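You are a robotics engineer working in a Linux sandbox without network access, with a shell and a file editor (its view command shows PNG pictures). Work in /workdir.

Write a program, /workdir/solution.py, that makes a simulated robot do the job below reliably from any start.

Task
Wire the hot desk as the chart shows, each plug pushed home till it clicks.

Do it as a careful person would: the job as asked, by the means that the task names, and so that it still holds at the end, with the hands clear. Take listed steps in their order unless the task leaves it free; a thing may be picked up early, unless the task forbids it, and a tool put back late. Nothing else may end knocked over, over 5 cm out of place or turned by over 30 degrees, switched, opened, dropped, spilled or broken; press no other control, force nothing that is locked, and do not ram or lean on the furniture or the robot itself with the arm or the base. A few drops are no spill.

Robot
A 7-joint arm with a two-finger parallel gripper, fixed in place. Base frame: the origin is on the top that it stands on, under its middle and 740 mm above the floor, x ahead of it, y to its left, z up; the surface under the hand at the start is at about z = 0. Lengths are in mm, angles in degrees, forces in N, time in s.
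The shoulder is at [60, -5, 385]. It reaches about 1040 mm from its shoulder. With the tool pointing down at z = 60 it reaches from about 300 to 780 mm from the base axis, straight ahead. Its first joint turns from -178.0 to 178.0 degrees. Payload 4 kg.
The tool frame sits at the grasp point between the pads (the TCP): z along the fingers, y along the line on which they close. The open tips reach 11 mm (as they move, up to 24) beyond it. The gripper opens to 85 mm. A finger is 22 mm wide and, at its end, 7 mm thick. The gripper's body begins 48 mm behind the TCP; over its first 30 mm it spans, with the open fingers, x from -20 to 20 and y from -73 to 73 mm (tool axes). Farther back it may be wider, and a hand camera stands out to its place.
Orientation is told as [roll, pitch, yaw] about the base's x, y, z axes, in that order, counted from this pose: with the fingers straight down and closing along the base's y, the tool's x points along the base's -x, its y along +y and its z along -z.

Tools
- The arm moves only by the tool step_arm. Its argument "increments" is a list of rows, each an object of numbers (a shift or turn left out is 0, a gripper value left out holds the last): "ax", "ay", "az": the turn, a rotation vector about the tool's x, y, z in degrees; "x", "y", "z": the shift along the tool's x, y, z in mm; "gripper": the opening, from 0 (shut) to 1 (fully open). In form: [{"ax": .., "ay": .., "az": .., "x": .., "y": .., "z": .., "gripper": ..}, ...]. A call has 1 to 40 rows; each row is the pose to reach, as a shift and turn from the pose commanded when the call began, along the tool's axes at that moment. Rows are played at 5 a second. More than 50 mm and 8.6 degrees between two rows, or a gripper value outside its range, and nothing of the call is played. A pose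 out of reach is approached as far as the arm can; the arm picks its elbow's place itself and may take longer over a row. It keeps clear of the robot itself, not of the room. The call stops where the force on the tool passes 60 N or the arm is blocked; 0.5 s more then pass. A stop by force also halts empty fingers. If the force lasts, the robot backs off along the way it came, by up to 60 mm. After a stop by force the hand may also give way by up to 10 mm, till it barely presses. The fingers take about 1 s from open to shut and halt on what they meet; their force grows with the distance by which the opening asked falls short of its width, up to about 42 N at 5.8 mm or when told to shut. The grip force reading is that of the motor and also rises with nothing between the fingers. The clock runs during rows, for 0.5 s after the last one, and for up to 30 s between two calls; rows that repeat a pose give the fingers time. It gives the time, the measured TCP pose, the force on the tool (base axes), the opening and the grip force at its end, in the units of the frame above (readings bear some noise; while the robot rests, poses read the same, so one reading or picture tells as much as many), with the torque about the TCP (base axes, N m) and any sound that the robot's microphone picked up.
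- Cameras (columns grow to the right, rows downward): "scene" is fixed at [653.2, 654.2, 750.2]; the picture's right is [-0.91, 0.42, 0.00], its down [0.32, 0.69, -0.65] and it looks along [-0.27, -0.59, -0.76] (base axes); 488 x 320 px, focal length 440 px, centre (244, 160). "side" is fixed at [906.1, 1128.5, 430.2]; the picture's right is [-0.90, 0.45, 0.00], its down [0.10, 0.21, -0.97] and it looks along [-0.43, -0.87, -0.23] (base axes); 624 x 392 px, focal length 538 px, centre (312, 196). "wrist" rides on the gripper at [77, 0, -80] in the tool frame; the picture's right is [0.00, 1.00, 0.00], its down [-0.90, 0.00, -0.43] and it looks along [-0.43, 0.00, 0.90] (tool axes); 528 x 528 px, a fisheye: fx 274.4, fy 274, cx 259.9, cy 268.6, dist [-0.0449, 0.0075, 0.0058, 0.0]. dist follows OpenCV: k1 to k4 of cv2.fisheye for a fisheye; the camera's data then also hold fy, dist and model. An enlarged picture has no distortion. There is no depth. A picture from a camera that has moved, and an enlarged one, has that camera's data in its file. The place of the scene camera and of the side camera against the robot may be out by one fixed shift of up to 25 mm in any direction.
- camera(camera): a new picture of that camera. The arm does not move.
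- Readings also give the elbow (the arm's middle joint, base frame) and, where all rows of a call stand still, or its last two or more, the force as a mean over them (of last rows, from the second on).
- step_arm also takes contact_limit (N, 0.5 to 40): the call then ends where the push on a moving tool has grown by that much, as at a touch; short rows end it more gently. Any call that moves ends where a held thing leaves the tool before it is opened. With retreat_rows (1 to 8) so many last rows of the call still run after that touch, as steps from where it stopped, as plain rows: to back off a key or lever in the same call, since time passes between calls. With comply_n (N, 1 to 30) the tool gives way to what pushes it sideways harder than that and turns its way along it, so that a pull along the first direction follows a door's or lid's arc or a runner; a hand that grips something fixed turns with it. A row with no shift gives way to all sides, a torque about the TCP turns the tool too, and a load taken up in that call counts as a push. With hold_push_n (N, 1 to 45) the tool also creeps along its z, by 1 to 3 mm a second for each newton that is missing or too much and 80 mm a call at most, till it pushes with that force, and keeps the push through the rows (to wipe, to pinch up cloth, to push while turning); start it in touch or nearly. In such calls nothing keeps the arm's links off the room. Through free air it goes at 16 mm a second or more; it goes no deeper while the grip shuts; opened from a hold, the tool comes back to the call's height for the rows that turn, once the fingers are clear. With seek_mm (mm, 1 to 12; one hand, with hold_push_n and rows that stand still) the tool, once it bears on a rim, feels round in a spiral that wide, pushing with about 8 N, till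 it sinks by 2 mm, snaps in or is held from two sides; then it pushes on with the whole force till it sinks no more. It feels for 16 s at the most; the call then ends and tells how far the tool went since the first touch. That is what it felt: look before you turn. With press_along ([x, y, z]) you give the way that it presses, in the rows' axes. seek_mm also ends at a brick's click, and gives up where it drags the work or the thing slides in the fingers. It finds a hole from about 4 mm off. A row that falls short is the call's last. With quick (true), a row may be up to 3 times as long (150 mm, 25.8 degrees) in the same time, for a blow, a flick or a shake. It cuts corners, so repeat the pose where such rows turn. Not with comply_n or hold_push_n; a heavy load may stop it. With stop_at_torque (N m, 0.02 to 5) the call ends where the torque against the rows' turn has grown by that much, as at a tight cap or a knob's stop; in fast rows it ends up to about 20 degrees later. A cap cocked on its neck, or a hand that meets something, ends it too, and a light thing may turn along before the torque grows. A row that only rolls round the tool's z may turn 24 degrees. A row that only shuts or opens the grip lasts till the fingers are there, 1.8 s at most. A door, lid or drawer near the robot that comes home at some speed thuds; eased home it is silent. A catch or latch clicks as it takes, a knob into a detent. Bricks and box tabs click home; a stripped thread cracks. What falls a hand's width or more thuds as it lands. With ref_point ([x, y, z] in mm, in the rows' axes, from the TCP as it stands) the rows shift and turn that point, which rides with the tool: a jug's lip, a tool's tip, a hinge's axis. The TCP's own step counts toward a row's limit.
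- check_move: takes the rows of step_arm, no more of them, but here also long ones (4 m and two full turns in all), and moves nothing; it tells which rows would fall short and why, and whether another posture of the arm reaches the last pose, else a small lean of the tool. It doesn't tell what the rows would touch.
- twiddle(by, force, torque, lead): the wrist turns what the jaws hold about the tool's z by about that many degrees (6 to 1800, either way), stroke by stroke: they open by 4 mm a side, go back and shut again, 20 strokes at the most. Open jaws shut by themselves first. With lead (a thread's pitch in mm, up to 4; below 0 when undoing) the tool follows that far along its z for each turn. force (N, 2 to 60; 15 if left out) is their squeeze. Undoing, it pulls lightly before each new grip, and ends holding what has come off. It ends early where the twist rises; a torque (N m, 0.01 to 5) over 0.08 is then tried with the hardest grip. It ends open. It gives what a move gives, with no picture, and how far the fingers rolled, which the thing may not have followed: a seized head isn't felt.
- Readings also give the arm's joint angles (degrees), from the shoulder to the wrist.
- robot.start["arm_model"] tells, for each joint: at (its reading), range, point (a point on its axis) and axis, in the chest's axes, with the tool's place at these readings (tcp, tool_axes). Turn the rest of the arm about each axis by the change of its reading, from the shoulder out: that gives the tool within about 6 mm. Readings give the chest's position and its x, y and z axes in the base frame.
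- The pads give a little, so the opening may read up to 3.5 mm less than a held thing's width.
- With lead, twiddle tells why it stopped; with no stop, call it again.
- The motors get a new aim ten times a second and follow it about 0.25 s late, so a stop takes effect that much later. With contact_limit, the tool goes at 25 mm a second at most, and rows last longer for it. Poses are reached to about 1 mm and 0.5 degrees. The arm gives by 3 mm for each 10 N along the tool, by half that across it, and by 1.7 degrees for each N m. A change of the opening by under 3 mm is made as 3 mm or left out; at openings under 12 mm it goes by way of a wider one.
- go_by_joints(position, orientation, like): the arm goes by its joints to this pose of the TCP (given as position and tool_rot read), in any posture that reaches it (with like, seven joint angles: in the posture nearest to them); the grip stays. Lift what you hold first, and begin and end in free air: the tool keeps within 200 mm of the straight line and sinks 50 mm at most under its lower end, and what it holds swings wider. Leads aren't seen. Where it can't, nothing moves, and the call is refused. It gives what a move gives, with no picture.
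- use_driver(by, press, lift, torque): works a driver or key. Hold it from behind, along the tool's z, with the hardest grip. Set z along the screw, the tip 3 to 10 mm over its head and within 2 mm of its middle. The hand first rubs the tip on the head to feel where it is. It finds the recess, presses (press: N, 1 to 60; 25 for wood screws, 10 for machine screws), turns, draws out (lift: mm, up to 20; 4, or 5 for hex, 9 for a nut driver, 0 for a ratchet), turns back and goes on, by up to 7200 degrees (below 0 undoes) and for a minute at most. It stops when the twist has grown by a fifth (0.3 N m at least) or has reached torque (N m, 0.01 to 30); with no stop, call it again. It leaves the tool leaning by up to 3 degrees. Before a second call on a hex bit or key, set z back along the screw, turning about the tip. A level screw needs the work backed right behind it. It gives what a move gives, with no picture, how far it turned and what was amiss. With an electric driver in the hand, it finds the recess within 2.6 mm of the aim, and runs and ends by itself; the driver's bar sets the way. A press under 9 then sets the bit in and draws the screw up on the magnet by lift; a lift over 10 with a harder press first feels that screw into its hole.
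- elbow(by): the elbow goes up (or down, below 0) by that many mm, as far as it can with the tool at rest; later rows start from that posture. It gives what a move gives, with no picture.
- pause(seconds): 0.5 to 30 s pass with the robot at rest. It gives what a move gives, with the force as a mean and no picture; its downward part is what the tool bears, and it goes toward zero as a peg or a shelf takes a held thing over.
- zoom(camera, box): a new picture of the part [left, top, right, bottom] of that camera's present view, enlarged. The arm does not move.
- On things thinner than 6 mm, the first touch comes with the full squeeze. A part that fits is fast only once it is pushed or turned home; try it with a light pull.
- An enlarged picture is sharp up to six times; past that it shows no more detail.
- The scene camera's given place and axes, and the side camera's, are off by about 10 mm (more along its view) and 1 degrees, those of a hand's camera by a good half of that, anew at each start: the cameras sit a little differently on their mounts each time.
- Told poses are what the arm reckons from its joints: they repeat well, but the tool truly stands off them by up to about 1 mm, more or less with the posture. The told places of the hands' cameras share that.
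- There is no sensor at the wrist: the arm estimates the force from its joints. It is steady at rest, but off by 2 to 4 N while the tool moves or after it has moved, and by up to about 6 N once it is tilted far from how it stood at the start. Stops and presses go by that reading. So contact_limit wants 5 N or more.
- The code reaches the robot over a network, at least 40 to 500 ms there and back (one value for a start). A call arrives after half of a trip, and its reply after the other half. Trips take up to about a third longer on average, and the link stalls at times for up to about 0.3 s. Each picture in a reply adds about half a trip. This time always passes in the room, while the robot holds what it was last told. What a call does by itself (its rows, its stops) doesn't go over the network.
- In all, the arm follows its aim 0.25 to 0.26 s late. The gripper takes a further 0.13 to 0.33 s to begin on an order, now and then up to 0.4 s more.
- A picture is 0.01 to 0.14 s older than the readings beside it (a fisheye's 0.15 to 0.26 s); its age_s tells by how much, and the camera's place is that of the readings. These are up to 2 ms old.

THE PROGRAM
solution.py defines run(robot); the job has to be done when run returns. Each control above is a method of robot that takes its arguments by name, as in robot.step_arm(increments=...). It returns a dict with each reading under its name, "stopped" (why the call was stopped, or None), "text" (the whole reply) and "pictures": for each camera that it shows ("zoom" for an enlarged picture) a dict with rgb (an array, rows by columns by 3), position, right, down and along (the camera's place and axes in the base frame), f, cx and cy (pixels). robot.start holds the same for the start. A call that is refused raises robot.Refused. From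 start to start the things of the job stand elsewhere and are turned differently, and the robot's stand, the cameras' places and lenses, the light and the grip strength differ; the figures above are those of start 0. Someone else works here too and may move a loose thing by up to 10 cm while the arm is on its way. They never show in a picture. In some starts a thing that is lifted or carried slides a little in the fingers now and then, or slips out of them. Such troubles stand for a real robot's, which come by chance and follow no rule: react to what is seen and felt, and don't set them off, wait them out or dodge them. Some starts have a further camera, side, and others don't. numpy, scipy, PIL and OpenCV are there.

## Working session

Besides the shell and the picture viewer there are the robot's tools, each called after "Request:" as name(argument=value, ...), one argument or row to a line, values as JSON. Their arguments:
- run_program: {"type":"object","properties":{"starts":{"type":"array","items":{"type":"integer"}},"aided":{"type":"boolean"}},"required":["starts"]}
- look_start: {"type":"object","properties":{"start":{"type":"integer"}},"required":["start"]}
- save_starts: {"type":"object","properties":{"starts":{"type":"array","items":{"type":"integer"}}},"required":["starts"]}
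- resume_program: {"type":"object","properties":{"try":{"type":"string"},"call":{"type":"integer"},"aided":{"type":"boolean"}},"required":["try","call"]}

Start 0 reads:
time_s: 0.0
position: [506.4, 197.3, 313.0]
tool_rot: [0.0, 0.0, -0.1]
force: [0.0, 0.0, 0.0]
ft_torque: [0.0, 0.0, 0.0]
gripper_width: 85.2
grip_force: 0.1
joint angles: [-0.6, 34.8, -40.6, 84.9, 23.4, 69.0, 136.5]
elbow: [296.9, -9.0, 732.8]
chest position: [-0.0, -0.0, 384.7]
chest axes: [[1.0, -0.0002, 0.0], [0.0002, 1.0, 0.0], [0.0, 0.0, 1.0]]
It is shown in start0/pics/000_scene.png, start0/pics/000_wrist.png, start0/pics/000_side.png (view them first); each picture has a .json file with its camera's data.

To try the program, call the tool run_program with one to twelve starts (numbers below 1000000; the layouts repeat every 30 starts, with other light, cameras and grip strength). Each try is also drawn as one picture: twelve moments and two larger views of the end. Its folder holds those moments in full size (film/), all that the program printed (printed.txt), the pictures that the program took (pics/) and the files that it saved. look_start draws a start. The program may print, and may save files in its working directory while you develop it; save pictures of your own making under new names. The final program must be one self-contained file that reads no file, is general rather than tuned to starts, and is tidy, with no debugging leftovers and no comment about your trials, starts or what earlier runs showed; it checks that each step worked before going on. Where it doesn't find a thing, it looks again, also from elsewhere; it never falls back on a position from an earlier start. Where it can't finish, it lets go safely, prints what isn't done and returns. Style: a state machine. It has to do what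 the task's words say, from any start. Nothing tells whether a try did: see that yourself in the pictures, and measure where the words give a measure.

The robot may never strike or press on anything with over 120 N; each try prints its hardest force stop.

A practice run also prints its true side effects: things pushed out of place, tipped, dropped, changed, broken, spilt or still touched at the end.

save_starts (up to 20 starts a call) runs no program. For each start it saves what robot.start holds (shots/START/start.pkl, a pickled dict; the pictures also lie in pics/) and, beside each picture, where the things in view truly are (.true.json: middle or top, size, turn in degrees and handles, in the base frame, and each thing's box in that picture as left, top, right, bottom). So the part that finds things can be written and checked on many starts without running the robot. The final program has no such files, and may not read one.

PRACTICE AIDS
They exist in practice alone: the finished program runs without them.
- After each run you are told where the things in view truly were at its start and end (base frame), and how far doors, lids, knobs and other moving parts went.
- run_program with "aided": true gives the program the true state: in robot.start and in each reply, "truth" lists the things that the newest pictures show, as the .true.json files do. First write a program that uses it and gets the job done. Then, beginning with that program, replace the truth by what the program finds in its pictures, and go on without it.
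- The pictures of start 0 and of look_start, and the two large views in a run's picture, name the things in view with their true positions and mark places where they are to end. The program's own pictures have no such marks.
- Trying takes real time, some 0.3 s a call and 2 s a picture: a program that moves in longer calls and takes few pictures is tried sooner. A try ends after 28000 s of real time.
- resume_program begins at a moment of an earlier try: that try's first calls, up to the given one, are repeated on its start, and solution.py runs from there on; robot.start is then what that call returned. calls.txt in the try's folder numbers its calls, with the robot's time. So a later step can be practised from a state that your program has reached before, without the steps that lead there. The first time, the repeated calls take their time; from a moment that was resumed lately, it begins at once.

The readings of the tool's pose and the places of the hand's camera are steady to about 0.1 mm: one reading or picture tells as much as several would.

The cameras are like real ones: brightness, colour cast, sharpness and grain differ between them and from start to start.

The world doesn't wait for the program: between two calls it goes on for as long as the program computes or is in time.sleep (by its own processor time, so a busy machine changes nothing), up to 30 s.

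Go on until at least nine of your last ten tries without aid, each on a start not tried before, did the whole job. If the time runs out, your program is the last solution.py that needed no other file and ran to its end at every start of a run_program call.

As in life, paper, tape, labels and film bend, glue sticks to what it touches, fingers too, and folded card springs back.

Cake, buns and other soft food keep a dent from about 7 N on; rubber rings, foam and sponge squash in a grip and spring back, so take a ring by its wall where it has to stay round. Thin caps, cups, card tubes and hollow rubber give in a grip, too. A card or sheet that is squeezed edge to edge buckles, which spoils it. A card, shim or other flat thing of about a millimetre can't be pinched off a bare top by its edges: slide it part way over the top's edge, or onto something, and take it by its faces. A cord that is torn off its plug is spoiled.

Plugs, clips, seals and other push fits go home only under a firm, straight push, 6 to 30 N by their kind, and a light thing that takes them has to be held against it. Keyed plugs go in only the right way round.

```bash
cd /workdir; ls -laR . | head -50; cat start0/pics/*.json; nproc; python3 -V
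```

```text
.:
total 16
drwxr-xr-x  4 agent agent 4096 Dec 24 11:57 .
drwxr-xr-x 22 root  root  4096 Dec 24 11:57 ..
drwxr-xr-x  2 agent agent 4096 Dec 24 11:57 pics
drwxr-xr-x  3 agent agent 4096 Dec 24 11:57 start0

./pics:
total 8
drwxr-xr-x 2 agent agent 4096 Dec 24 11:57 .
drwxr-xr-x 4 agent agent 4096 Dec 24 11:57 ..

./start0:
total 12
drwxr-xr-x 3 agent agent 4096 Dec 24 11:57 .
drwxr-xr-x 4 agent agent 4096 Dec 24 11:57 ..
drwxr-xr-x 2 agent agent 4096 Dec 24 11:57 pics

./start0/pics:
total 1000
drwxr-xr-x 2 agent agent   4096 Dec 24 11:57 .
drwxr-xr-x 3 agent agent   4096 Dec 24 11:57 ..
-rw-r--r-- 1 agent agent    193 Jan  1  1970 000_scene.json
-rw-r--r-- 1 agent agent 279629 Jan  1  1970 000_scene.png
-rw-r--r-- 1 agent agent    194 Jan  1  1970 000_side.json
-rw-r--r-- 1 agent agent 328082 Jan  1  1970 000_side.png
-rw-r--r-- 1 agent agent    267 Jan  1  1970 000_wrist.json
-rw-r--r-- 1 agent agent 388880 Jan  1  1970 000_wrist.png
{"position": [653.2, 654.2, 750.2], "right": [-0.9066, 0.4219, 0.0], "down": [0.3214, 0.6905, -0.648], "along": [-0.2734, -0.5875, -0.7617], "f": 439.6, "cx": 244.0, "cy": 160.0, "age_s": 0.07}{"position": [906.1, 1128.5, 430.2], "right": [-0.8954, 0.4453, 0.0], "down": [0.104, 0.2092, -0.9723], "along": [-0.433, -0.8706, -0.2336], "f": 538.5, "cx": 312.0, "cy": 196.0, "age_s": 0.119}{"position": [429.2, 198.4, 393.3], "right": [0.0019, 1.0, -0.0003], "down": [0.9031, -0.0016, 0.4296], "along": [0.4296, -0.0012, -0.9031], "f": 274.4, "cx": 259.9, "cy": 268.6, "fy": 274.0, "dist": [-0.0449, 0.0075, 0.0058, 0.0], "model": "fisheye", "age_s": 0.223}2
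Python 3.13.15
```

View /workdir/start0/pics/000_scene.png

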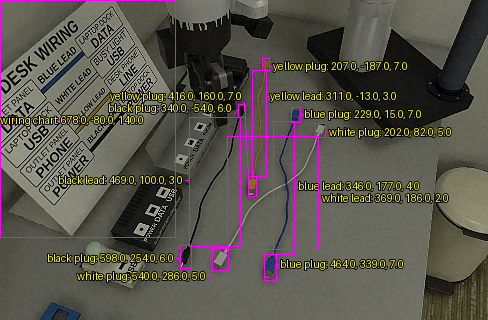

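View /workdir/start0/pics/000_wrist.png

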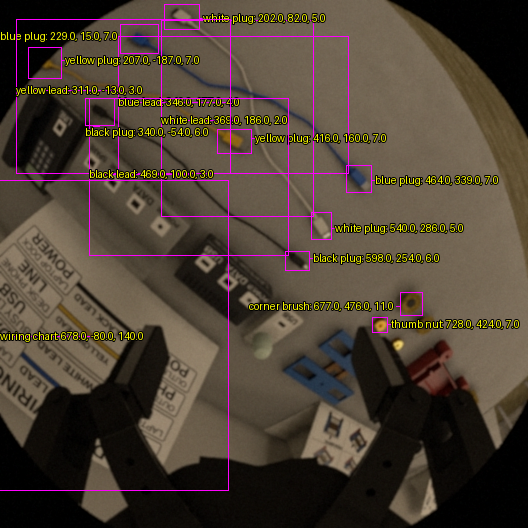

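View /workdir/start0/pics/000_side.png

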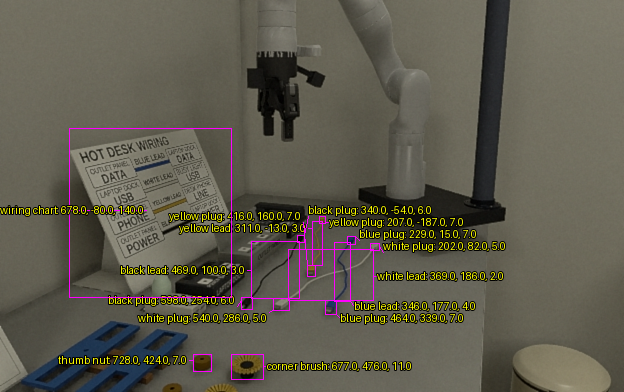

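Request:
save_starts(
  starts=[0,1,2,3,4,5,6,7,8,9,10,11,12,13,14,15,16,17,18,19],
)

```text
shots/0: start.pkl, pics/000_scene.true.json, pics/000_wrist.true.json, pics/000_side.true.json
shots/1: start.pkl, pics/000_scene.true.json, pics/000_wrist.true.json, pics/000_side.true.json
shots/2: start.pkl, pics/000_scene.true.json, pics/000_wrist.true.json, pics/000_side.true.json
shots/3: start.pkl, pics/000_scene.true.json, pics/000_wrist.true.json, pics/000_side.true.json
shots/4: start.pkl, pics/000_scene.true.json, pics/000_wrist.true.json, pics/000_side.true.json
shots/5: start.pkl, pics/000_scene.true.json, pics/000_wrist.true.json, pics/000_side.true.json
shots/6: start.pkl, pics/000_scene.true.json, pics/000_wrist.true.json, pics/000_side.true.json
shots/7: start.pkl, pics/000_scene.true.json, pics/000_wrist.true.json, pics/000_side.true.json
shots/8: start.pkl, pics/000_scene.true.json, pics/000_wrist.true.json, pics/000_side.true.json
shots/9: start.pkl, pics/000_scene.true.json, pics/000_wrist.true.json, pics/000_side.true.json
shots/10: start.pkl, pics/000_scene.true.json, pics/000_wrist.true.json, pics/000_side.true.json
shots/11: start.pkl, pics/000_scene.true.json, pics/000_wrist.true.json, pics/000_side.true.json
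shots/12: start.pkl, pics/000_scene.true.json, pics/000_wrist.true.json, pics/000_side.true.json
shots/13: start.pkl, pics/000_scene.true.json, pics/000_wrist.true.json, pics/000_side.true.json
shots/14: start.pkl, pics/000_scene.true.json, pics/000_wrist.true.json, pics/000_side.true.json
shots/15: start.pkl, pics/000_scene.true.json, pics/000_wrist.true.json, pics/000_side.true.json
shots/16: start.pkl, pics/000_scene.true.json, pics/000_wrist.true.json, pics/000_side.true.json
shots/17: start.pkl, pics/000_scene.true.json, pics/000_wrist.true.json, pics/000_side.true.json
shots/18: start.pkl, pics/000_scene.true.json, pics/000_wrist.true.json, pics/000_side.true.json
shots/19: start.pkl, pics/000_scene.true.json, pics/000_wrist.true.json, pics/000_side.true.json
```

Request:
save_starts(
  starts=[20,21,22,23,24,25,26,27,28,29],
)

```text
shots/20: start.pkl, pics/000_scene.true.json, pics/000_wrist.true.json, pics/000_side.true.json
shots/21: start.pkl, pics/000_scene.true.json, pics/000_wrist.true.json, pics/000_side.true.json
shots/22: start.pkl, pics/000_scene.true.json, pics/000_wrist.true.json, pics/000_side.true.json
shots/23: start.pkl, pics/000_scene.true.json, pics/000_wrist.true.json, pics/000_side.true.json
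shots/24: start.pkl, pics/000_scene.true.json, pics/000_wrist.true.json, pics/000_side.true.json
shots/25: start.pkl, pics/000_scene.true.json, pics/000_wrist.true.json, pics/000_side.true.json
shots/26: start.pkl, pics/000_scene.true.json, pics/000_wrist.true.json, pics/000_side.true.json
shots/27: start.pkl, pics/000_scene.true.json, pics/000_wrist.true.json, pics/000_side.true.json
shots/28: start.pkl, pics/000_scene.true.json, pics/000_wrist.true.json, pics/000_side.true.json
shots/29: start.pkl, pics/000_scene.true.json, pics/000_wrist.true.json, pics/000_side.true.json
```

```bash
cd /workdir; ls shots/0/pics; cat shots/0/pics/000_scene.true.json; echo; cat shots/0/pics/000_wrist.true.json; python3 -c "
import pickle
s=pickle.load(open('shots/0/start.pkl','rb'))
for k,v in s.items():
    if k!='pictures': print(k,':',v)
for k,v in s['pictures'].items(): print(k,{a:(b if a!='rgb' else b.shape) for a,b in v.items()})
"; pip list 2>/dev/null
```

```text
000_scene.json
000_scene.png
000_scene.true.json
000_side.json
000_side.png
000_side.true.json
000_wrist.json
000_wrist.png
000_wrist.true.json
{"time_s": 0.0, "things": [{"name": "blue lead", "centre": [346.0, 177.0, 4.0], "corners": [[449.0, 322.0, 7.0], [244.0, 32.0, 7.0], [244.0, 32.0, 7.0], [449.0, 322.0, 7.0]], "top_z": 7.0, "box": [273, 121, 294, 254]}, {"name": "blue plug", "centre": [464.0, 339.0, 7.0], "size": [15.0, 13.0, 49.0], "yaw": -42.0, "tilt": 90, "foot_top_z": [0.0, 13.0], "box": [264, 254, 276, 280]}, {"name": "blue plug", "centre": [229.0, 15.0, 7.0], "size": [15.0, 13.0, 49.0], "yaw": 138.0, "tilt": 90, "foot_top_z": [0.0, 13.0], "box": [291, 107, 300, 122]}, {"name": "white lead", "centre": [369.0, 186.0, 2.0], "corners": [[217.0, 96.0, 5.0], [217.0, 96.0, 5.0], [523.0, 274.0, 5.0], [523.0, 274.0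, 5.0]], "top_z": 5.0, "box": [227, 136, 318, 249]}, {"name": "white plug", "centre": [540.0, 286.0, 5.0], "size": [16.0, 10.0, 45.0], "yaw": -54.0, "tilt": 90, "foot_top_z": [0.0, 10.0], "box": [212, 248, 228, 270]}, {"name": "white plug", "centre": [202.0, 82.0, 5.0], "size": [16.0, 10.0, 45.0], "yaw": 132.0, "tilt": 90, "foot_top_z": [0.0, 10.0], "box": [315, 123, 325, 137]}, {"name": "yellow lead", "centre": [311.0, -13.0, 3.0], "corners": [[404.0, 141.0, 7.0], [218.0, -168.0, 7.0], [218.0, -168.0, 7.0], [404.0, 141.0, 7.0]], "top_z": 7.0, "box": [252, 70, 266, 176]}, {"name": "yellow plug", "centre": [416.0, 160.0, 7.0], "size": [15.0, 13.0, 49.0], "yaw": -31.0, "tilt": 90, "foot_top_z": [0.0, 13.0], "box": [248, 176, 256, 196]}, {"name": "yellow plug", "centre": [207.0, -187.0, 7.0], "size": [15.0, 13.0, 49.0], "yaw": 149.0, "tilt": 90, "foot_top_z": [0.0, 13.0], "box": [262, 58, 269, 70]}, {"name": "black lead", "centre": [469.0, 100.0, 3.0], "corners": [[584.0, 238.0, 6.0], [353.0, -38.0, 6.0], [353.0, -38.0, 6.0], [584.0, 238.0, 6.0]], "top_z": 6.0, "box": [189, 117, 240, 246]}, {"name": "black plug", "centre": [598.0, 254.0, 6.0], "size": [12.0, 12.0, 46.0], "yaw": -40.0, "tilt": 90, "foot_top_z": [0.0, 12.0], "box": [180, 245, 191, 268]}, {"name": "black plug", "centre": [340.0, -54.0, 6.0], "size": [12.0, 12.0, 46.0], "yaw": 140.0, "tilt": 90, "foot_top_z": [0.0, 12.0], "box": [238, 104, 245, 117]}, {"name": "wiring chart", "centre": [678.0, -80.0, 140.0], "size": [420.0, 155.0, 279.0], "yaw": -137.0, "tilt": 0, "foot_top_z": [0.0, 279.0], "box": [0, 0, 175, 237]}, {"name": "thumb nut", "centre": [728.0, 424.0, 7.0], "size": [26.0, 26.0, 13.0], "yaw": 45.0, "tilt": 0, "foot_top_z": [0.0, 13.0]}, {"name": "corner brush", "centre": [677.0, 476.0, 11.0], "size":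 [46.0, 46.0, 22.0], "yaw": 45.0, "tilt": 0, "foot_top_z": [0.0, 22.0]}]}
{"time_s": 0.0, "things": [{"name": "blue lead", "centre": [346.0, 177.0, 4.0], "corners": [[449.0, 322.0, 7.0], [244.0, 32.0, 7.0], [244.0, 32.0, 7.0], [449.0, 322.0, 7.0]], "top_z": 7.0, "box": [118, 36, 348, 173]}, {"name": "blue plug", "centre": [464.0, 339.0, 7.0], "size": [15.0, 13.0, 49.0], "yaw": -42.0, "tilt": 90, "foot_top_z": [0.0, 13.0], "box": [346, 165, 371, 192]}, {"name": "blue plug", "centre": [229.0, 15.0, 7.0], "size": [15.0, 13.0, 49.0], "yaw": 138.0, "tilt": 90, "foot_top_z": [0.0, 13.0], "box": [120, 24, 158, 53]}, {"name": "white lead", "centre": [369.0, 186.0, 2.0], "corners": [[217.0, 96.0, 5.0], [217.0, 96.0, 5.0], [523.0, 274.0, 5.0], [523.0, 274.0, 5.0]], "top_z": 5.0, "box": [161, 20, 313, 216]}, {"name": "white plug", "centre": [540.0, 286.0, 5.0], "size": [16.0, 10.0, 45.0], "yaw": -54.0, "tilt": 90, "foot_top_z": [0.0, 10.0], "box": [311, 212, 331, 239]}, {"name": "white plug", "centre": [202.0, 82.0, 5.0], "size": [16.0, 10.0, 45.0], "yaw": 132.0, "tilt": 90, "foot_top_z": [0.0, 10.0], "box": [164, 4, 199, 29]}, {"name": "yellow lead", "centre": [311.0, -13.0, 3.0], "corners": [[404.0, 141.0, 7.0], [218.0, -168.0, 7.0], [218.0, -168.0, 7.0], [404.0, 141.0, 7.0]], "top_z": 7.0, "box": [16, 19, 230, 173]}, {"name": "yellow plug", "centre": [416.0, 160.0, 7.0], "size": [15.0, 13.0, 49.0], "yaw": -31.0, "tilt": 90, "foot_top_z": [0.0, 13.0], "box": [217, 129, 251, 153]}, {"name": "yellow plug", "centre": [207.0, -187.0, 7.0], "size": [15.0, 13.0, 49.0], "yaw": 149.0, "tilt": 90, "foot_top_z": [0.0, 13.0], "box": [28, 47, 61, 78]}, {"name": "black lead", "centre": [469.0, 100.0, 3.0], "corners": [[584.0, 238.0, 6.0], [353.0, -38.0, 6.0], [353.0, -38.0, 6.0], [584.0, 238.0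, 6.0]], "top_z": 6.0, "box": [89, 98, 288, 255]}, {"name": "black plug", "centre": [598.0, 254.0, 6.0], "size": [12.0, 12.0, 46.0], "yaw": -40.0, "tilt": 90, "foot_top_z": [0.0, 12.0], "box": [285, 251, 309, 270]}, {"name": "black plug", "centre": [340.0, -54.0, 6.0], "size": [12.0, 12.0, 46.0], "yaw": 140.0, "tilt": 90, "foot_top_z": [0.0, 12.0], "box": [85, 98, 114, 125]}, {"name": "wiring chart", "centre": [678.0, -80.0, 140.0], "size": [420.0, 155.0, 279.0], "yaw": -137.0, "tilt": 0, "foot_top_z": [0.0, 279.0], "box": [-39, 180, 228, 490]}, {"name": "thumb nut", "centre": [728.0, 424.0, 7.0], "size": [26.0, 26.0, 13.0], "yaw": 45.0, "tilt": 0, "foot_top_z": [0.0, 13.0], "box": [372, 317, 387, 332]}, {"name": "corner brush", "centre": [677.0, 476.0, 11.0], "size": [46.0, 46.0, 22.0], "yaw": 45.0, "tilt": 0, "foot_top_z": [0.0, 22.0], "box": [400, 292, 422, 315]}]}stopped : None
text : time_s: 0.0
position: [506.4, 197.3, 313.0]
tool_rot: [0.0, 0.0, -0.1]
force: [0.0, 0.0, 0.0]
ft_torque: [0.0, 0.0, 0.0]
gripper_width: 85.2
grip_force: 0.1
joint angles: [-0.6, 34.8, -40.6, 84.9, 23.4, 69.0, 136.5]
elbow: [296.9, -9.0, 732.8]
chest position: [-0.0, -0.0, 384.7]
chest axes: [[1.0, -0.0002, 0.0], [0.0002, 1.0, 0.0], [0.0, 0.0, 1.0]]
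time_s : 0.0
position : [506.4, 197.3, 313.0]
tool_rot : [0.0, 0.0, -0.1]
force : [0.0, 0.0, 0.0]
ft_torque : [0.0, 0.0, 0.0]
gripper_width : 85.2
grip_force : 0.1
joint angles : [-0.6, 34.8, -40.6, 84.9, 23.4, 69.0, 136.5]
elbow : [296.9, -9.0, 732.8]
chest position : [-0.0, -0.0, 384.7]
chest axes : [[1.0, -0.0002, 0.0], [0.0002, 1.0, 0.0], [0.0, 0.0, 1.0]]
arm_model : {'at': [-0.58, 34.8, -40.61, 84.86, 23.45, 69.02, 136.55], 'range': [[-175.0, 175.0], [-126.0, 126.0], [-175.0, 175.0], [2.0, 145.0], [-175.0, 175.0], [-117.0, 117.0], [-175.0, 175.0]], 'point': [[60.0, 0.0, -128.3], [59.9, -5.4, 0.0], [179.9, -13.0, 172.8], [296.6, -9.3, 347.9], [434.7, 129.3, 275.7], [506.5, 197.3, 237.7], [506.3, 197.5, 70.3]], 'axis': [[0.0, 0.0, 1.0], [0.0101, 0.9999, 0.0], [-0.5707, 0.0058, -0.8212], [-0.5268, 0.7645, 0.3715], [-0.6785, -0.6415, 0.358], [-0.687, 0.7266, -0.0001], [0.0, 0.0, 1.0]], 'slides': [False, False, False, False, False, False, False], 'tcp': [506.3, 197.5, -71.8], 'tool_axes': [[-1.0, 0.001, 0.0], [0.001, 1.0, 0.0], [0.0, 0.0, -1.0]]}
scene {'position': array([653.2, 654.2, 750.2]), 'right': array([-0.9066,  0.4219,  0.    ]), 'down': array([ 0.3214,  0.6905, -0.648 ]), 'along': array([-0.2734, -0.5875, -0.7617]), 'f': 439.6, 'cx': 244.0, 'cy': 160.0, 'age_s': 0.07, 'rgb': (320, 488, 3)}
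wrist {'position': array([429.2, 198.4, 393.3]), 'right': array([ 1.9e-03,  1.0e+00, -3.0e-04]), 'down': array([ 0.9031, -0.0016,  0.4296]), 'along': array([ 0.4296, -0.0012, -0.9031]), 'f': 274.4, 'cx': 259.9, 'cy': 268.6, 'fy': 274.0, 'dist': array([-0.0449,  0.0075,  0.0058,  0.    ]), 'model': 'fisheye', 'age_s': 0.223, 'rgb': (528, 528, 3)}
side {'position': array([ 906.1, 1128.5,  430.2]), 'right': array([-0.8954,  0.4453,  0.    ]), 'down': array([ 0.104 ,  0.2092, -0.9723]), 'along': array([-0.433 , -0.8706, -0.2336]), 'f': 538.5, 'cx': 312.0, 'cy': 196.0, 'age_s': 0.119, 'rgb': (392, 624, 3)}
```

```bash
cd /workdir; mkdir -p v; python3 -c "
from PIL import Image, ImageDraw
import pickle
for g in range(4):
    W=Image.new('RGB',(488*3,320*3))
    for i in range(9):
        n=g*9+i
        if n>29: break
        im=Image.open(f'shots/{n}/pics/000_scene.png').convert('RGB')
        ImageDraw.Draw(im).text((2,2),str(n),fill=(255,0,0))
        W.paste(im.resize((488,320)),((i%3)*488,(i//3)*320))
    W.save(f'v/sc{g}.png')
for n in range(30):
    s=pickle.load(open(f'shots/{n}/start.pkl','rb'))
    print(n,s['position'],s['tool_rot'],s['chest position'],[(k,v['rgb'].shape,v['position'].round(),round(v['f'])) for k,v in s['pictures'].items()])
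"
```

```text
0 [506.4, 197.3, 313.0] [0.0, 0.0, -0.1] [-0.0, -0.0, 384.7] [('scene', (320, 488, 3), array([653., 654., 750.]), 440), ('wrist', (528, 528, 3), array([429., 198., 393.]), 274), ('side', (392, 624, 3), array([ 906., 1128.,  430.]), 538)]
1 [209.3, 362.5, 289.4] [0.0, 0.0, 0.0] [0.1, -0.0, 385.0] [('scene', (320, 488, 3), array([-200.,  521.,  318.]), 403), ('wrist', (528, 528, 3), array([133., 362., 370.]), 274), ('side', (392, 624, 3), array([ 417.,   75., 1015.]), 446)]
2 [498.9, 150.3, 317.9] [0.0, 0.0, 0.0] [0.0, -0.2, 384.8] [('scene', (320, 488, 3), array([463., 429., 943.]), 440), ('wrist', (528, 528, 3), array([421., 150., 398.]), 274), ('side', (392, 624, 3), array([828., 806., 370.]), 538)]
3 [279.1, 330.0, 302.8] [0.0, 0.0, 0.0] [0.1, -0.0, 384.8] [('scene', (320, 488, 3), array([725., 758., 611.]), 413), ('wrist', (528, 528, 3), array([203., 329., 384.]), 274), ('side', (392, 624, 3), array([ 433., 1281.,  447.]), 538)]
4 [416.6, 349.1, 325.0] [0.0, 0.0, -0.1] [0.2, -0.1, 384.8] [('scene', (320, 488, 3), array([-92., 434., 597.]), 366), ('wrist', (528, 528, 3), array([341., 349., 406.]), 274), ('side', (392, 624, 3), array([ 661.,  110., 1018.]), 418)]
5 [538.6, 72.7, 364.3] [0.0, 0.1, -0.1] [0.2, 0.2, 385.0] [('scene', (320, 488, 3), array([-97., 390., 610.]), 367), ('wrist', (528, 528, 3), array([461.,  74., 445.]), 274), ('side', (392, 624, 3), array([-842.,  -16.,  789.]), 538)]
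6 [517.0, -112.8, 286.9] [0.0, -0.1, 0.0] [-0.2, -0.0, 384.7] [('scene', (320, 488, 3), array([320., 905., 386.]), 411), ('wrist', (528, 528, 3), array([ 440., -112.,  367.]), 274), ('side', (392, 624, 3), array([ 276., 1640.,  528.]), 538)]
7 [282.1, 370.8, 292.2] [0.0, 0.0, -0.2] [-0.1, -0.2, 384.7] [('scene', (320, 488, 3), array([-236.,  378.,  343.]), 440), ('wrist', (528, 528, 3), array([205., 370., 373.]), 274), ('side', (392, 624, 3), array([ 658., -202., 1292.]), 538)]
8 [521.0, 153.9, 285.5] [0.0, 0.0, -0.1] [-0.1, 0.1, 384.8] [('scene', (320, 488, 3), array([568., -82., 982.]), 440), ('wrist', (528, 528, 3), array([444., 155., 366.]), 274), ('side', (392, 624, 3), array([818., 750., 377.]), 490)]
9 [492.7, -228.5, 346.0] [0.2, 0.0, 0.0] [0.1, 0.2, 384.8] [('scene', (320, 488, 3), array([406., 973., 375.]), 408), ('wrist', (528, 528, 3), array([ 416., -229.,  426.]), 274), ('side', (392, 624, 3), array([1008., 1577.,  538.]), 538)]
10 [434.4, -255.6, 383.9] [-0.1, 0.2, 0.1] [0.0, 0.0, 384.8] [('scene', (320, 488, 3), array([977., 698., 349.]), 405), ('wrist', (528, 528, 3), array([ 358., -255.,  465.]), 274), ('side', (392, 624, 3), array([ 956., 1549.,  549.]), 538)]
11 [534.4, -99.0, 316.9] [0.0, -0.1, 0.0] [0.1, 0.2, 384.7] [('scene', (320, 488, 3), array([446., 999., 368.]), 440), ('wrist', (528, 528, 3), array([457., -98., 398.]), 274), ('side', (392, 624, 3), array([ 508., 2100., 1012.]), 538)]
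12 [419.2, 176.2, 378.6] [0.0, 0.0, -0.1] [0.1, 0.1, 384.9] [('scene', (320, 488, 3), array([687., 830., 364.]), 411), ('wrist', (528, 528, 3), array([343., 176., 459.]), 274), ('side', (392, 624, 3), array([1004., 1492.,  519.]), 538)]
13 [473.0, -267.1, 331.6] [0.1, -0.1, 0.0] [-0.1, -0.0, 384.7] [('scene', (320, 488, 3), array([513., 954., 403.]), 440), ('wrist', (528, 528, 3), array([ 396., -268.,  412.]), 274), ('side', (392, 624, 3), array([ 565., 1678.,  588.]), 538)]
14 [539.6, -64.5, 296.9] [0.0, -0.1, 0.0] [0.2, -0.0, 385.0] [('scene', (320, 488, 3), array([-15., 297., 786.]), 402), ('wrist', (528, 528, 3), array([462., -65., 378.]), 274), ('side', (392, 624, 3), array([ 598.,  123., 1018.]), 455)]
15 [191.0, 449.1, 357.0] [0.0, 0.0, -0.1] [-0.0, 0.1, 384.6] [('scene', (320, 488, 3), array([-133.,  404.,  694.]), 399), ('wrist', (528, 528, 3), array([114., 450., 437.]), 274), ('side', (392, 624, 3), array([ 571.,   -2., 1022.]), 423)]
16 [539.6, 66.9, 333.6] [0.1, 0.0, 0.0] [-0.0, -0.1, 384.8] [('scene', (320, 488, 3), array([727., 497., 791.]), 440), ('wrist', (528, 528, 3), array([464.,  67., 414.]), 274), ('side', (392, 624, 3), array([1065.,  940.,  532.]), 538)]
17 [481.2, 251.3, 314.8] [-0.1, 0.1, 0.0] [0.1, 0.1, 384.7] [('scene', (320, 488, 3), array([ 25., 368., 744.]), 377), ('wrist', (528, 528, 3), array([404., 250., 396.]), 274), ('side', (392, 624, 3), array([  24., -307.,  395.]), 520)]
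18 [556.3, 33.6, 304.3] [0.0, -0.2, 0.2] [0.0, -0.1, 384.9] [('scene', (320, 488, 3), array([580., 929., 457.]), 392), ('wrist', (528, 528, 3), array([479.,  32., 384.]), 274), ('side', (392, 624, 3), array([ 776., 1583.,  773.]), 538)]
19 [358.4, 243.5, 310.5] [0.0, 0.0, 0.0] [0.0, -0.1, 384.8] [('scene', (320, 488, 3), array([938., 511., 828.]), 392), ('wrist', (528, 528, 3), array([282., 243., 391.]), 274), ('side', (392, 624, 3), array([  73., -332.,  437.]), 500)]
20 [477.6, -87.2, 319.2] [-0.1, 0.1, 0.1] [-0.0, -0.0, 384.7] [('scene', (320, 488, 3), array([-87., 343., 692.]), 387), ('wrist', (528, 528, 3), array([402., -88., 400.]), 274), ('side', (392, 624, 3), array([ 642.,  101., 1059.]), 432)]
21 [511.9, -181.7, 275.1] [-0.1, 0.0, -0.1] [0.0, 0.1, 384.6] [('scene', (320, 488, 3), array([-219.,  405.,  443.]), 366), ('wrist', (528, 528, 3), array([ 436., -182.,  356.]), 274), ('side', (392, 624, 3), array([ 612.,   38., 1038.]), 464)]
22 [499.0, -22.4, 306.0] [0.0, 0.0, 0.0] [-0.2, 0.2, 384.9] [('scene', (320, 488, 3), array([514., 954., 380.]), 405), ('wrist', (528, 528, 3), array([423., -23., 387.]), 274), ('side', (392, 624, 3), array([ 672., 1666.,  552.]), 538)]
23 [440.8, 102.4, 384.6] [0.0, 0.0, 0.0] [0.1, -0.0, 384.8] [('scene', (320, 488, 3), array([457., 755., 731.]), 440), ('wrist', (528, 528, 3), array([363., 103., 465.]), 274), ('side', (392, 624, 3), array([ 612., -165.,  967.]), 538)]
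24 [514.4, 129.3, 338.2] [0.0, -0.1, -0.1] [0.0, 0.1, 384.7] [('scene', (320, 488, 3), array([-186.,  374.,  429.]), 355), ('wrist', (528, 528, 3), array([436., 129., 418.]), 274), ('side', (392, 624, 3), array([783.,  82., 964.]), 500)]
25 [465.3, 267.1, 366.5] [0.0, 0.0, 0.0] [-0.0, -0.1, 384.9] [('scene', (320, 488, 3), array([-41.,  42., 720.]), 402), ('wrist', (528, 528, 3), array([388., 266., 447.]), 274), ('side', (392, 624, 3), array([-529.,  405.,  589.]), 538)]
26 [401.4, 176.6, 337.9] [0.0, 0.1, 0.0] [0.1, -0.0, 384.7] [('scene', (320, 488, 3), array([ 452., 1003.,  389.]), 409), ('wrist', (528, 528, 3), array([325., 178., 419.]), 274), ('side', (392, 624, 3), array([1072., 1560.,  608.]), 538)]
27 [399.0, 369.3, 314.3] [0.0, 0.0, -0.1] [0.1, 0.0, 384.6] [('scene', (320, 488, 3), array([281., 208., 973.]), 440), ('wrist', (528, 528, 3), array([323., 369., 394.]), 274), ('side', (392, 624, 3), array([784., 789., 350.]), 470)]
28 [234.7, 394.9, 361.5] [-0.1, 0.0, 0.0] [-0.0, 0.0, 384.6] [('scene', (320, 488, 3), array([-231.,  344.,  322.]), 420), ('wrist', (528, 528, 3), array([157., 395., 442.]), 274), ('side', (392, 624, 3), array([863.,  53., 964.]), 389)]
29 [528.3, -11.5, 352.3] [0.1, -0.1, 0.0] [-0.1, -0.1, 384.9] [('scene', (320, 488, 3), array([442., 421., 960.]), 435), ('wrist', (528, 528, 3), array([451., -11., 432.]), 274), ('side', (392, 624, 3), array([582., 878., 479.]), 479)]
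```

View /workdir/v/sc0.png

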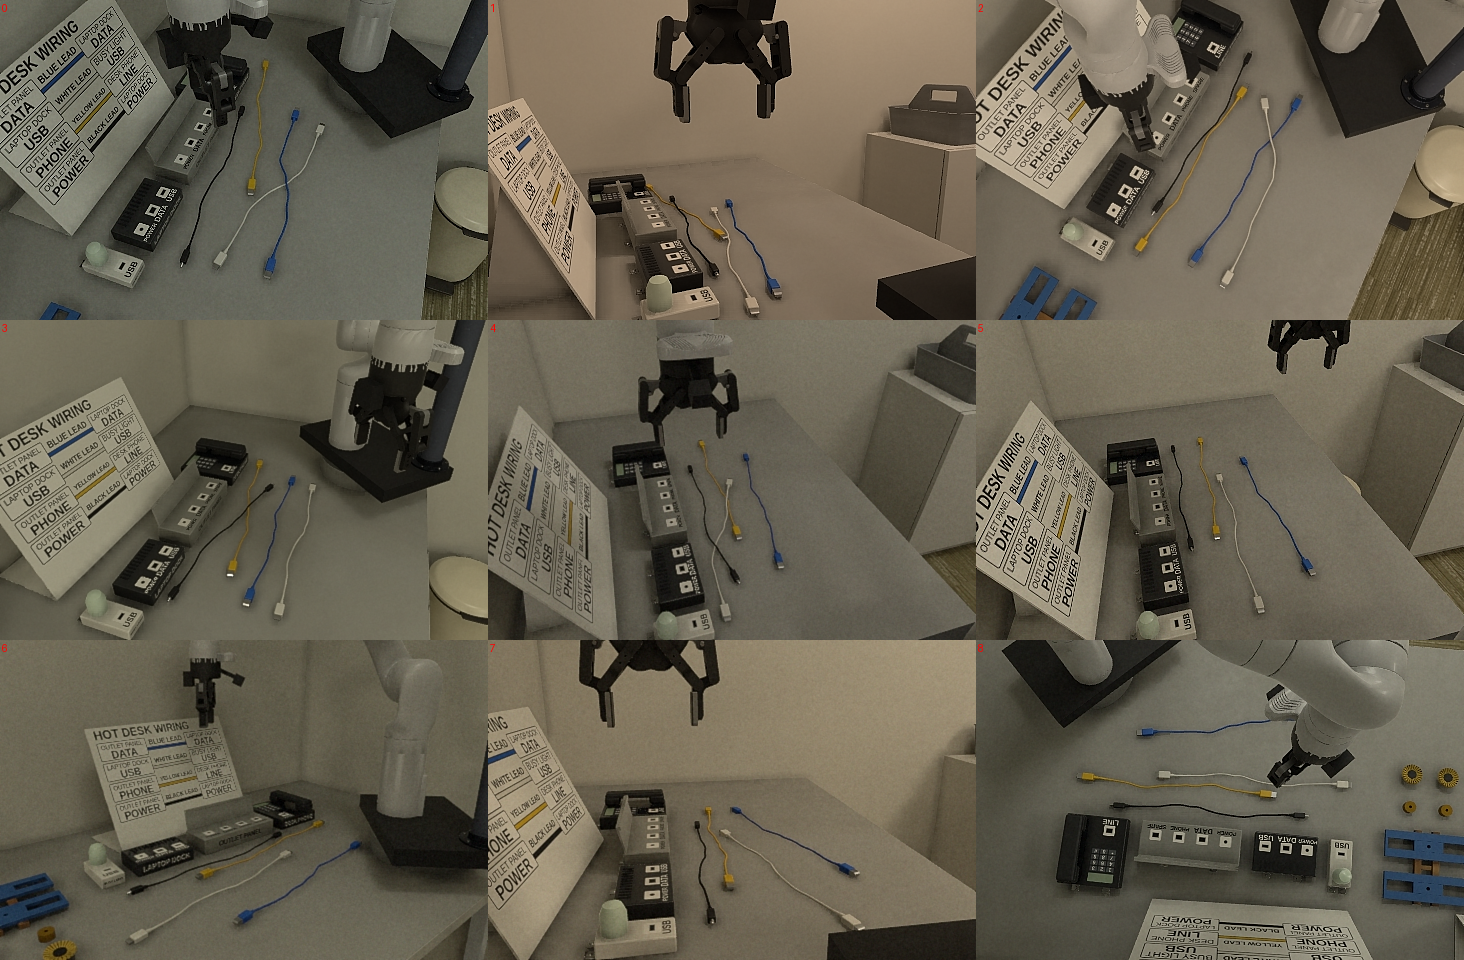

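View /workdir/v/sc1.png

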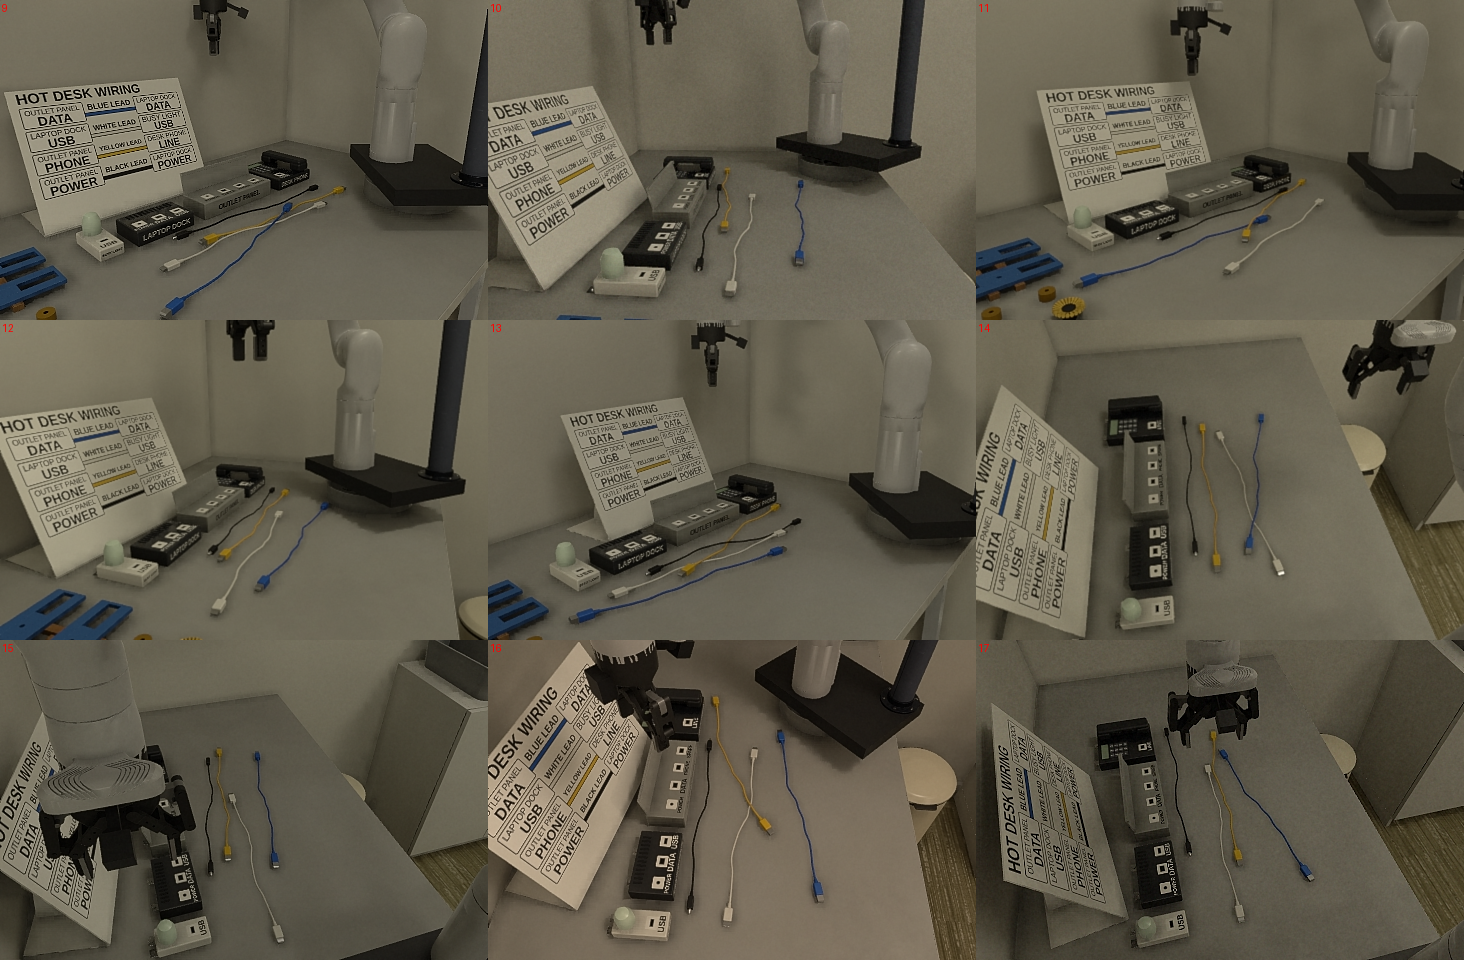

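```bash
cd /workdir; python3 -c "
import json,glob
for n in range(30):
    T={}
    for c in ['scene','wrist','side']:
        for t in json.load(open(f'shots/{n}/pics/000_{c}.true.json'))['things']:
            T[(t['name'],tuple(t['centre']))]=t
    s=f'{n}: '
    for (k,c),t in sorted(T.items()):
        if 'plug' in k: s+=f\"{k[:3]}({c[0]:.0f},{c[1]:.0f},{c[2]:.0f};{t['yaw']:.0f}) \"
        elif 'chart' in k: s+=f\"CH({c[0]:.0f},{c[1]:.0f};{t['yaw']:.0f}) \"
    print(s)
names=set()
for f in glob.glob('shots/*/pics/*.true.json'):
    for t in json.load(open(f))['things']: names.add((t['name'],tuple(t.get('size',[]))))
print(names)
"
```

```text
0: bla(340,-54,6;140) bla(598,254,6;-40) blu(229,15,7;138) blu(464,339,7;-42) whi(202,82,5;132) whi(540,286,5;-54) CH(678,-80;-137) yel(207,-187,7;149) yel(416,160,7;-31) 
1: bla(384,322,6;88) bla(785,301,7;-95) blu(297,255,7;79) blu(694,178,7;-101) whi(267,305,5;79) whi(661,228,5;-101) yel(518,265,7;99) yel(916,339,7;-79) 
2: bla(244,-50,6;137) bla(532,229,6;-50) blu(173,91,7;134) blu(482,352,7;-50) whi(242,70,5;169) whi(433,409,5;-47) CH(612,-17;-140) yel(283,28,7;132) yel(586,297,7;-49) 
3: bla(275,-21,6;116) bla(605,207,6;-49) blu(205,-23,7;138) blu(478,277,7;-42) whi(175,28,5;138) whi(442,328,5;-42) yel(244,-136,7;145) yel(477,196,7;-35) 
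4: bla(380,283,6;98) bla(779,295,6;-90) blu(395,180,7;82) blu(796,121,7;-98) whi(308,323,5;88) whi(686,206,6;-114) CH(494,599;1) yel(499,242,7;89) yel(904,233,7;-91) 
5: bla(482,326,6;88) blu(358,102,7;92) blu(762,119,7;-88) whi(301,228,5;87) whi(701,207,5;-93) yel(503,263,7;84) yel(905,220,7;-96) 
6: bla(333,-64,6;143) bla(597,238,6;-44) blu(145,-16,7;144) blu(383,311,7;-36) whi(313,50,5;145) whi(546,377,5;-35) CH(616,-131;-128) yel(222,-153,7;141) yel(477,162,7;-39) 
7: bla(333,303,6;88) bla(734,286,6;-92) blu(447,46,7;109) blu(830,178,7;-71) whi(286,112,5;107) whi(669,230,5;-73) yel(435,261,7;88) yel(840,249,7;-92) 
8: bla(315,-144,6;137) bla(587,151,6;-43) blu(219,8,7;145) blu(449,341,7;-35) whi(324,-23,5;137) whi(595,272,5;-43) CH(722,-111;-133) yel(217,-160,7;135) yel(503,126,7;-45) 
9: bla(231,-48,6;131) bla(536,213,6;-49) blu(313,88,10;156) blu(516,439,7;-32) whi(235,62,5;127) whi(538,323,5;-46) CH(711,11;-136) yel(169,-30,7;130) yel(478,232,7;-49) 
10: bla(368,-94,6;138) bla(638,203,6;-42) blu(187,31,7;131) blu(492,297,7;-49) whi(350,15,5;133) whi(642,291,5;-47) yel(255,-202,7;141) yel(513,111,7;-39) 
11: bla(297,-85,6;137) bla(573,206,6;-44) blu(371,118,7;131) blu(678,381,7;-49) whi(220,1,5;146) whi(442,335,5;-34) CH(681,-50;-138) yel(236,-156,7;150) yel(411,206,8;-10) 
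12: bla(205,-169,6;137) bla(480,122,6;-43) blu(143,7,7;132) blu(443,279,7;-48) whi(273,5,5;139) whi(534,310,5;-41) CH(651,-83;-142) yel(181,-133,7;135) yel(467,154,7;-45) 
13: bla(279,-41,6;130) bla(608,176,6;-44) blu(357,117,7;120) blu(707,320,7;-60) whi(333,22,5;125) whi(662,250,5;-55) CH(649,-175;-128) yel(313,-146,7;142) yel(544,183,7;-37) 
14: bla(419,302,6;89) bla(820,298,6;-91) blu(410,184,7;74) blu(802,84,7;-104) whi(353,134,5;100) whi(747,207,5;-79) yel(378,260,7;89) yel(783,251,7;-91) 
15: bla(434,315,6;78) bla(826,228,6;-103) blu(416,172,7;77) blu(810,80,7;-103) whi(245,229,5;87) whi(645,206,5;-93) yel(466,268,7;78) yel(862,185,7;-102) 
16: bla(311,-81,6;136) bla(592,206,6;-44) blu(162,14,7;146) blu(391,348,7;-34) whi(249,11,5;131) whi(553,270,5;-49) CH(631,-102;-146) yel(200,-191,7;147) yel(367,175,7;-8) 
17: bla(459,319,6;89) bla(860,310,6;-91) blu(338,79,7;103) blu(733,169,7;-77) whi(286,246,5;87) whi(687,224,5;-93) CH(519,578;9) yel(410,215,7;88) yel(813,180,7;-100) 
18: bla(336,12,6;136) bla(613,302,6;-44) blu(235,125,7;134) blu(522,409,7;-46) whi(171,151,5;119) whi(519,348,5;-60) CH(667,-18;-138) yel(249,-69,7;143) yel(490,257,7;-37) 
19: bla(341,271,6;93) bla(741,297,6;-86) blu(312,177,7;75) blu(703,71,7;-105) whi(275,267,5;72) whi(657,144,5;-108) yel(463,239,7;96) yel(863,191,7;-103) 
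20: bla(335,276,6;97) bla(733,328,6;-83) blu(432,84,7;102) blu(835,91,7;-95) whi(354,105,5;105) whi(739,215,5;-74) yel(532,266,7;90) yel(937,263,7;-90) 
21: bla(368,267,7;102) bla(765,318,6;-83) blu(366,188,7;96) blu(768,232,7;-84) whi(242,324,5;74) whi(626,212,6;-107) yel(461,304,8;85) yel(866,286,7;-90) 
22: bla(309,5,6;140) bla(567,313,6;-40) blu(189,78,7;137) blu(463,376,7;-43) whi(292,121,5;134) whi(581,399,5;-46) CH(647,-38;-133) yel(165,-108,7;136) yel(445,185,7;-44) 
23: bla(236,-91,6;136) bla(571,113,6;-52) blu(334,-89,7;118) blu(607,196,7;-46) whi(273,-20,5;130) whi(579,239,5;-50) yel(241,-145,7;133) yel(522,138,7;-57) 
24: bla(429,319,6;80) bla(817,227,6;-105) blu(303,187,7;79) blu(700,107,7;-101) whi(246,255,5;87) whi(647,231,5;-94) yel(497,265,7;80) yel(894,247,7;-101) 
25: bla(374,286,6;92) bla(775,302,6;-88) blu(226,250,7;68) blu(600,106,7;-121) whi(349,112,5;103) whi(736,215,5;-78) CH(513,583;3) yel(403,202,7;93) yel(807,235,7;-85) 
26: bla(234,30,6;128) bla(556,270,6;-53) blu(284,190,7;131) blu(591,454,7;-49) whi(322,165,5;133) whi(626,426,5;-49) CH(674,-31;-137) yel(243,-70,7;137) yel(414,280,7;-33) 
27: bla(262,-106,6;133) bla(557,167,6;-47) blu(251,67,7;123) blu(605,265,7;-59) whi(312,47,5;150) whi(572,344,5;-47) yel(196,-80,7;143) yel(436,244,7;-43) 
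28: bla(432,314,6;86) bla(817,231,6;-94) blu(337,250,7;75) blu(725,136,7;-104) whi(316,129,5;103) whi(705,220,5;-77) yel(507,265,7;94) yel(906,325,7;-83) 
29: bla(264,-9,6;132) bla(564,258,6;-48) blu(163,80,7;140) blu(422,391,7;-40) whi(193,20,5;138) whi(461,317,5;-42) CH(657,-39;-131) yel(151,-93,7;136) yel(434,197,7;-44) 
{('yellow lead', ()), ('yellow plug', (15.0, 13.0, 49.0)), ('blue plug', (15.0, 13.0, 49.0)), ('blue lead', ()), ('thumb nut', (26.0, 26.0, 13.0)), ('black lead', ()), ('black plug', (12.0, 12.0, 46.0)), ('axle plate', (58.0, 188.0, 7.0)), ('white lead', ()), ('white plug', (16.0, 10.0, 45.0)), ('wiring chart', (420.0, 155.0, 279.0)), ('plate rest', (54.0, 160.0, 10.0)), ('corner brush', (46.0, 46.0, 22.0))}
```

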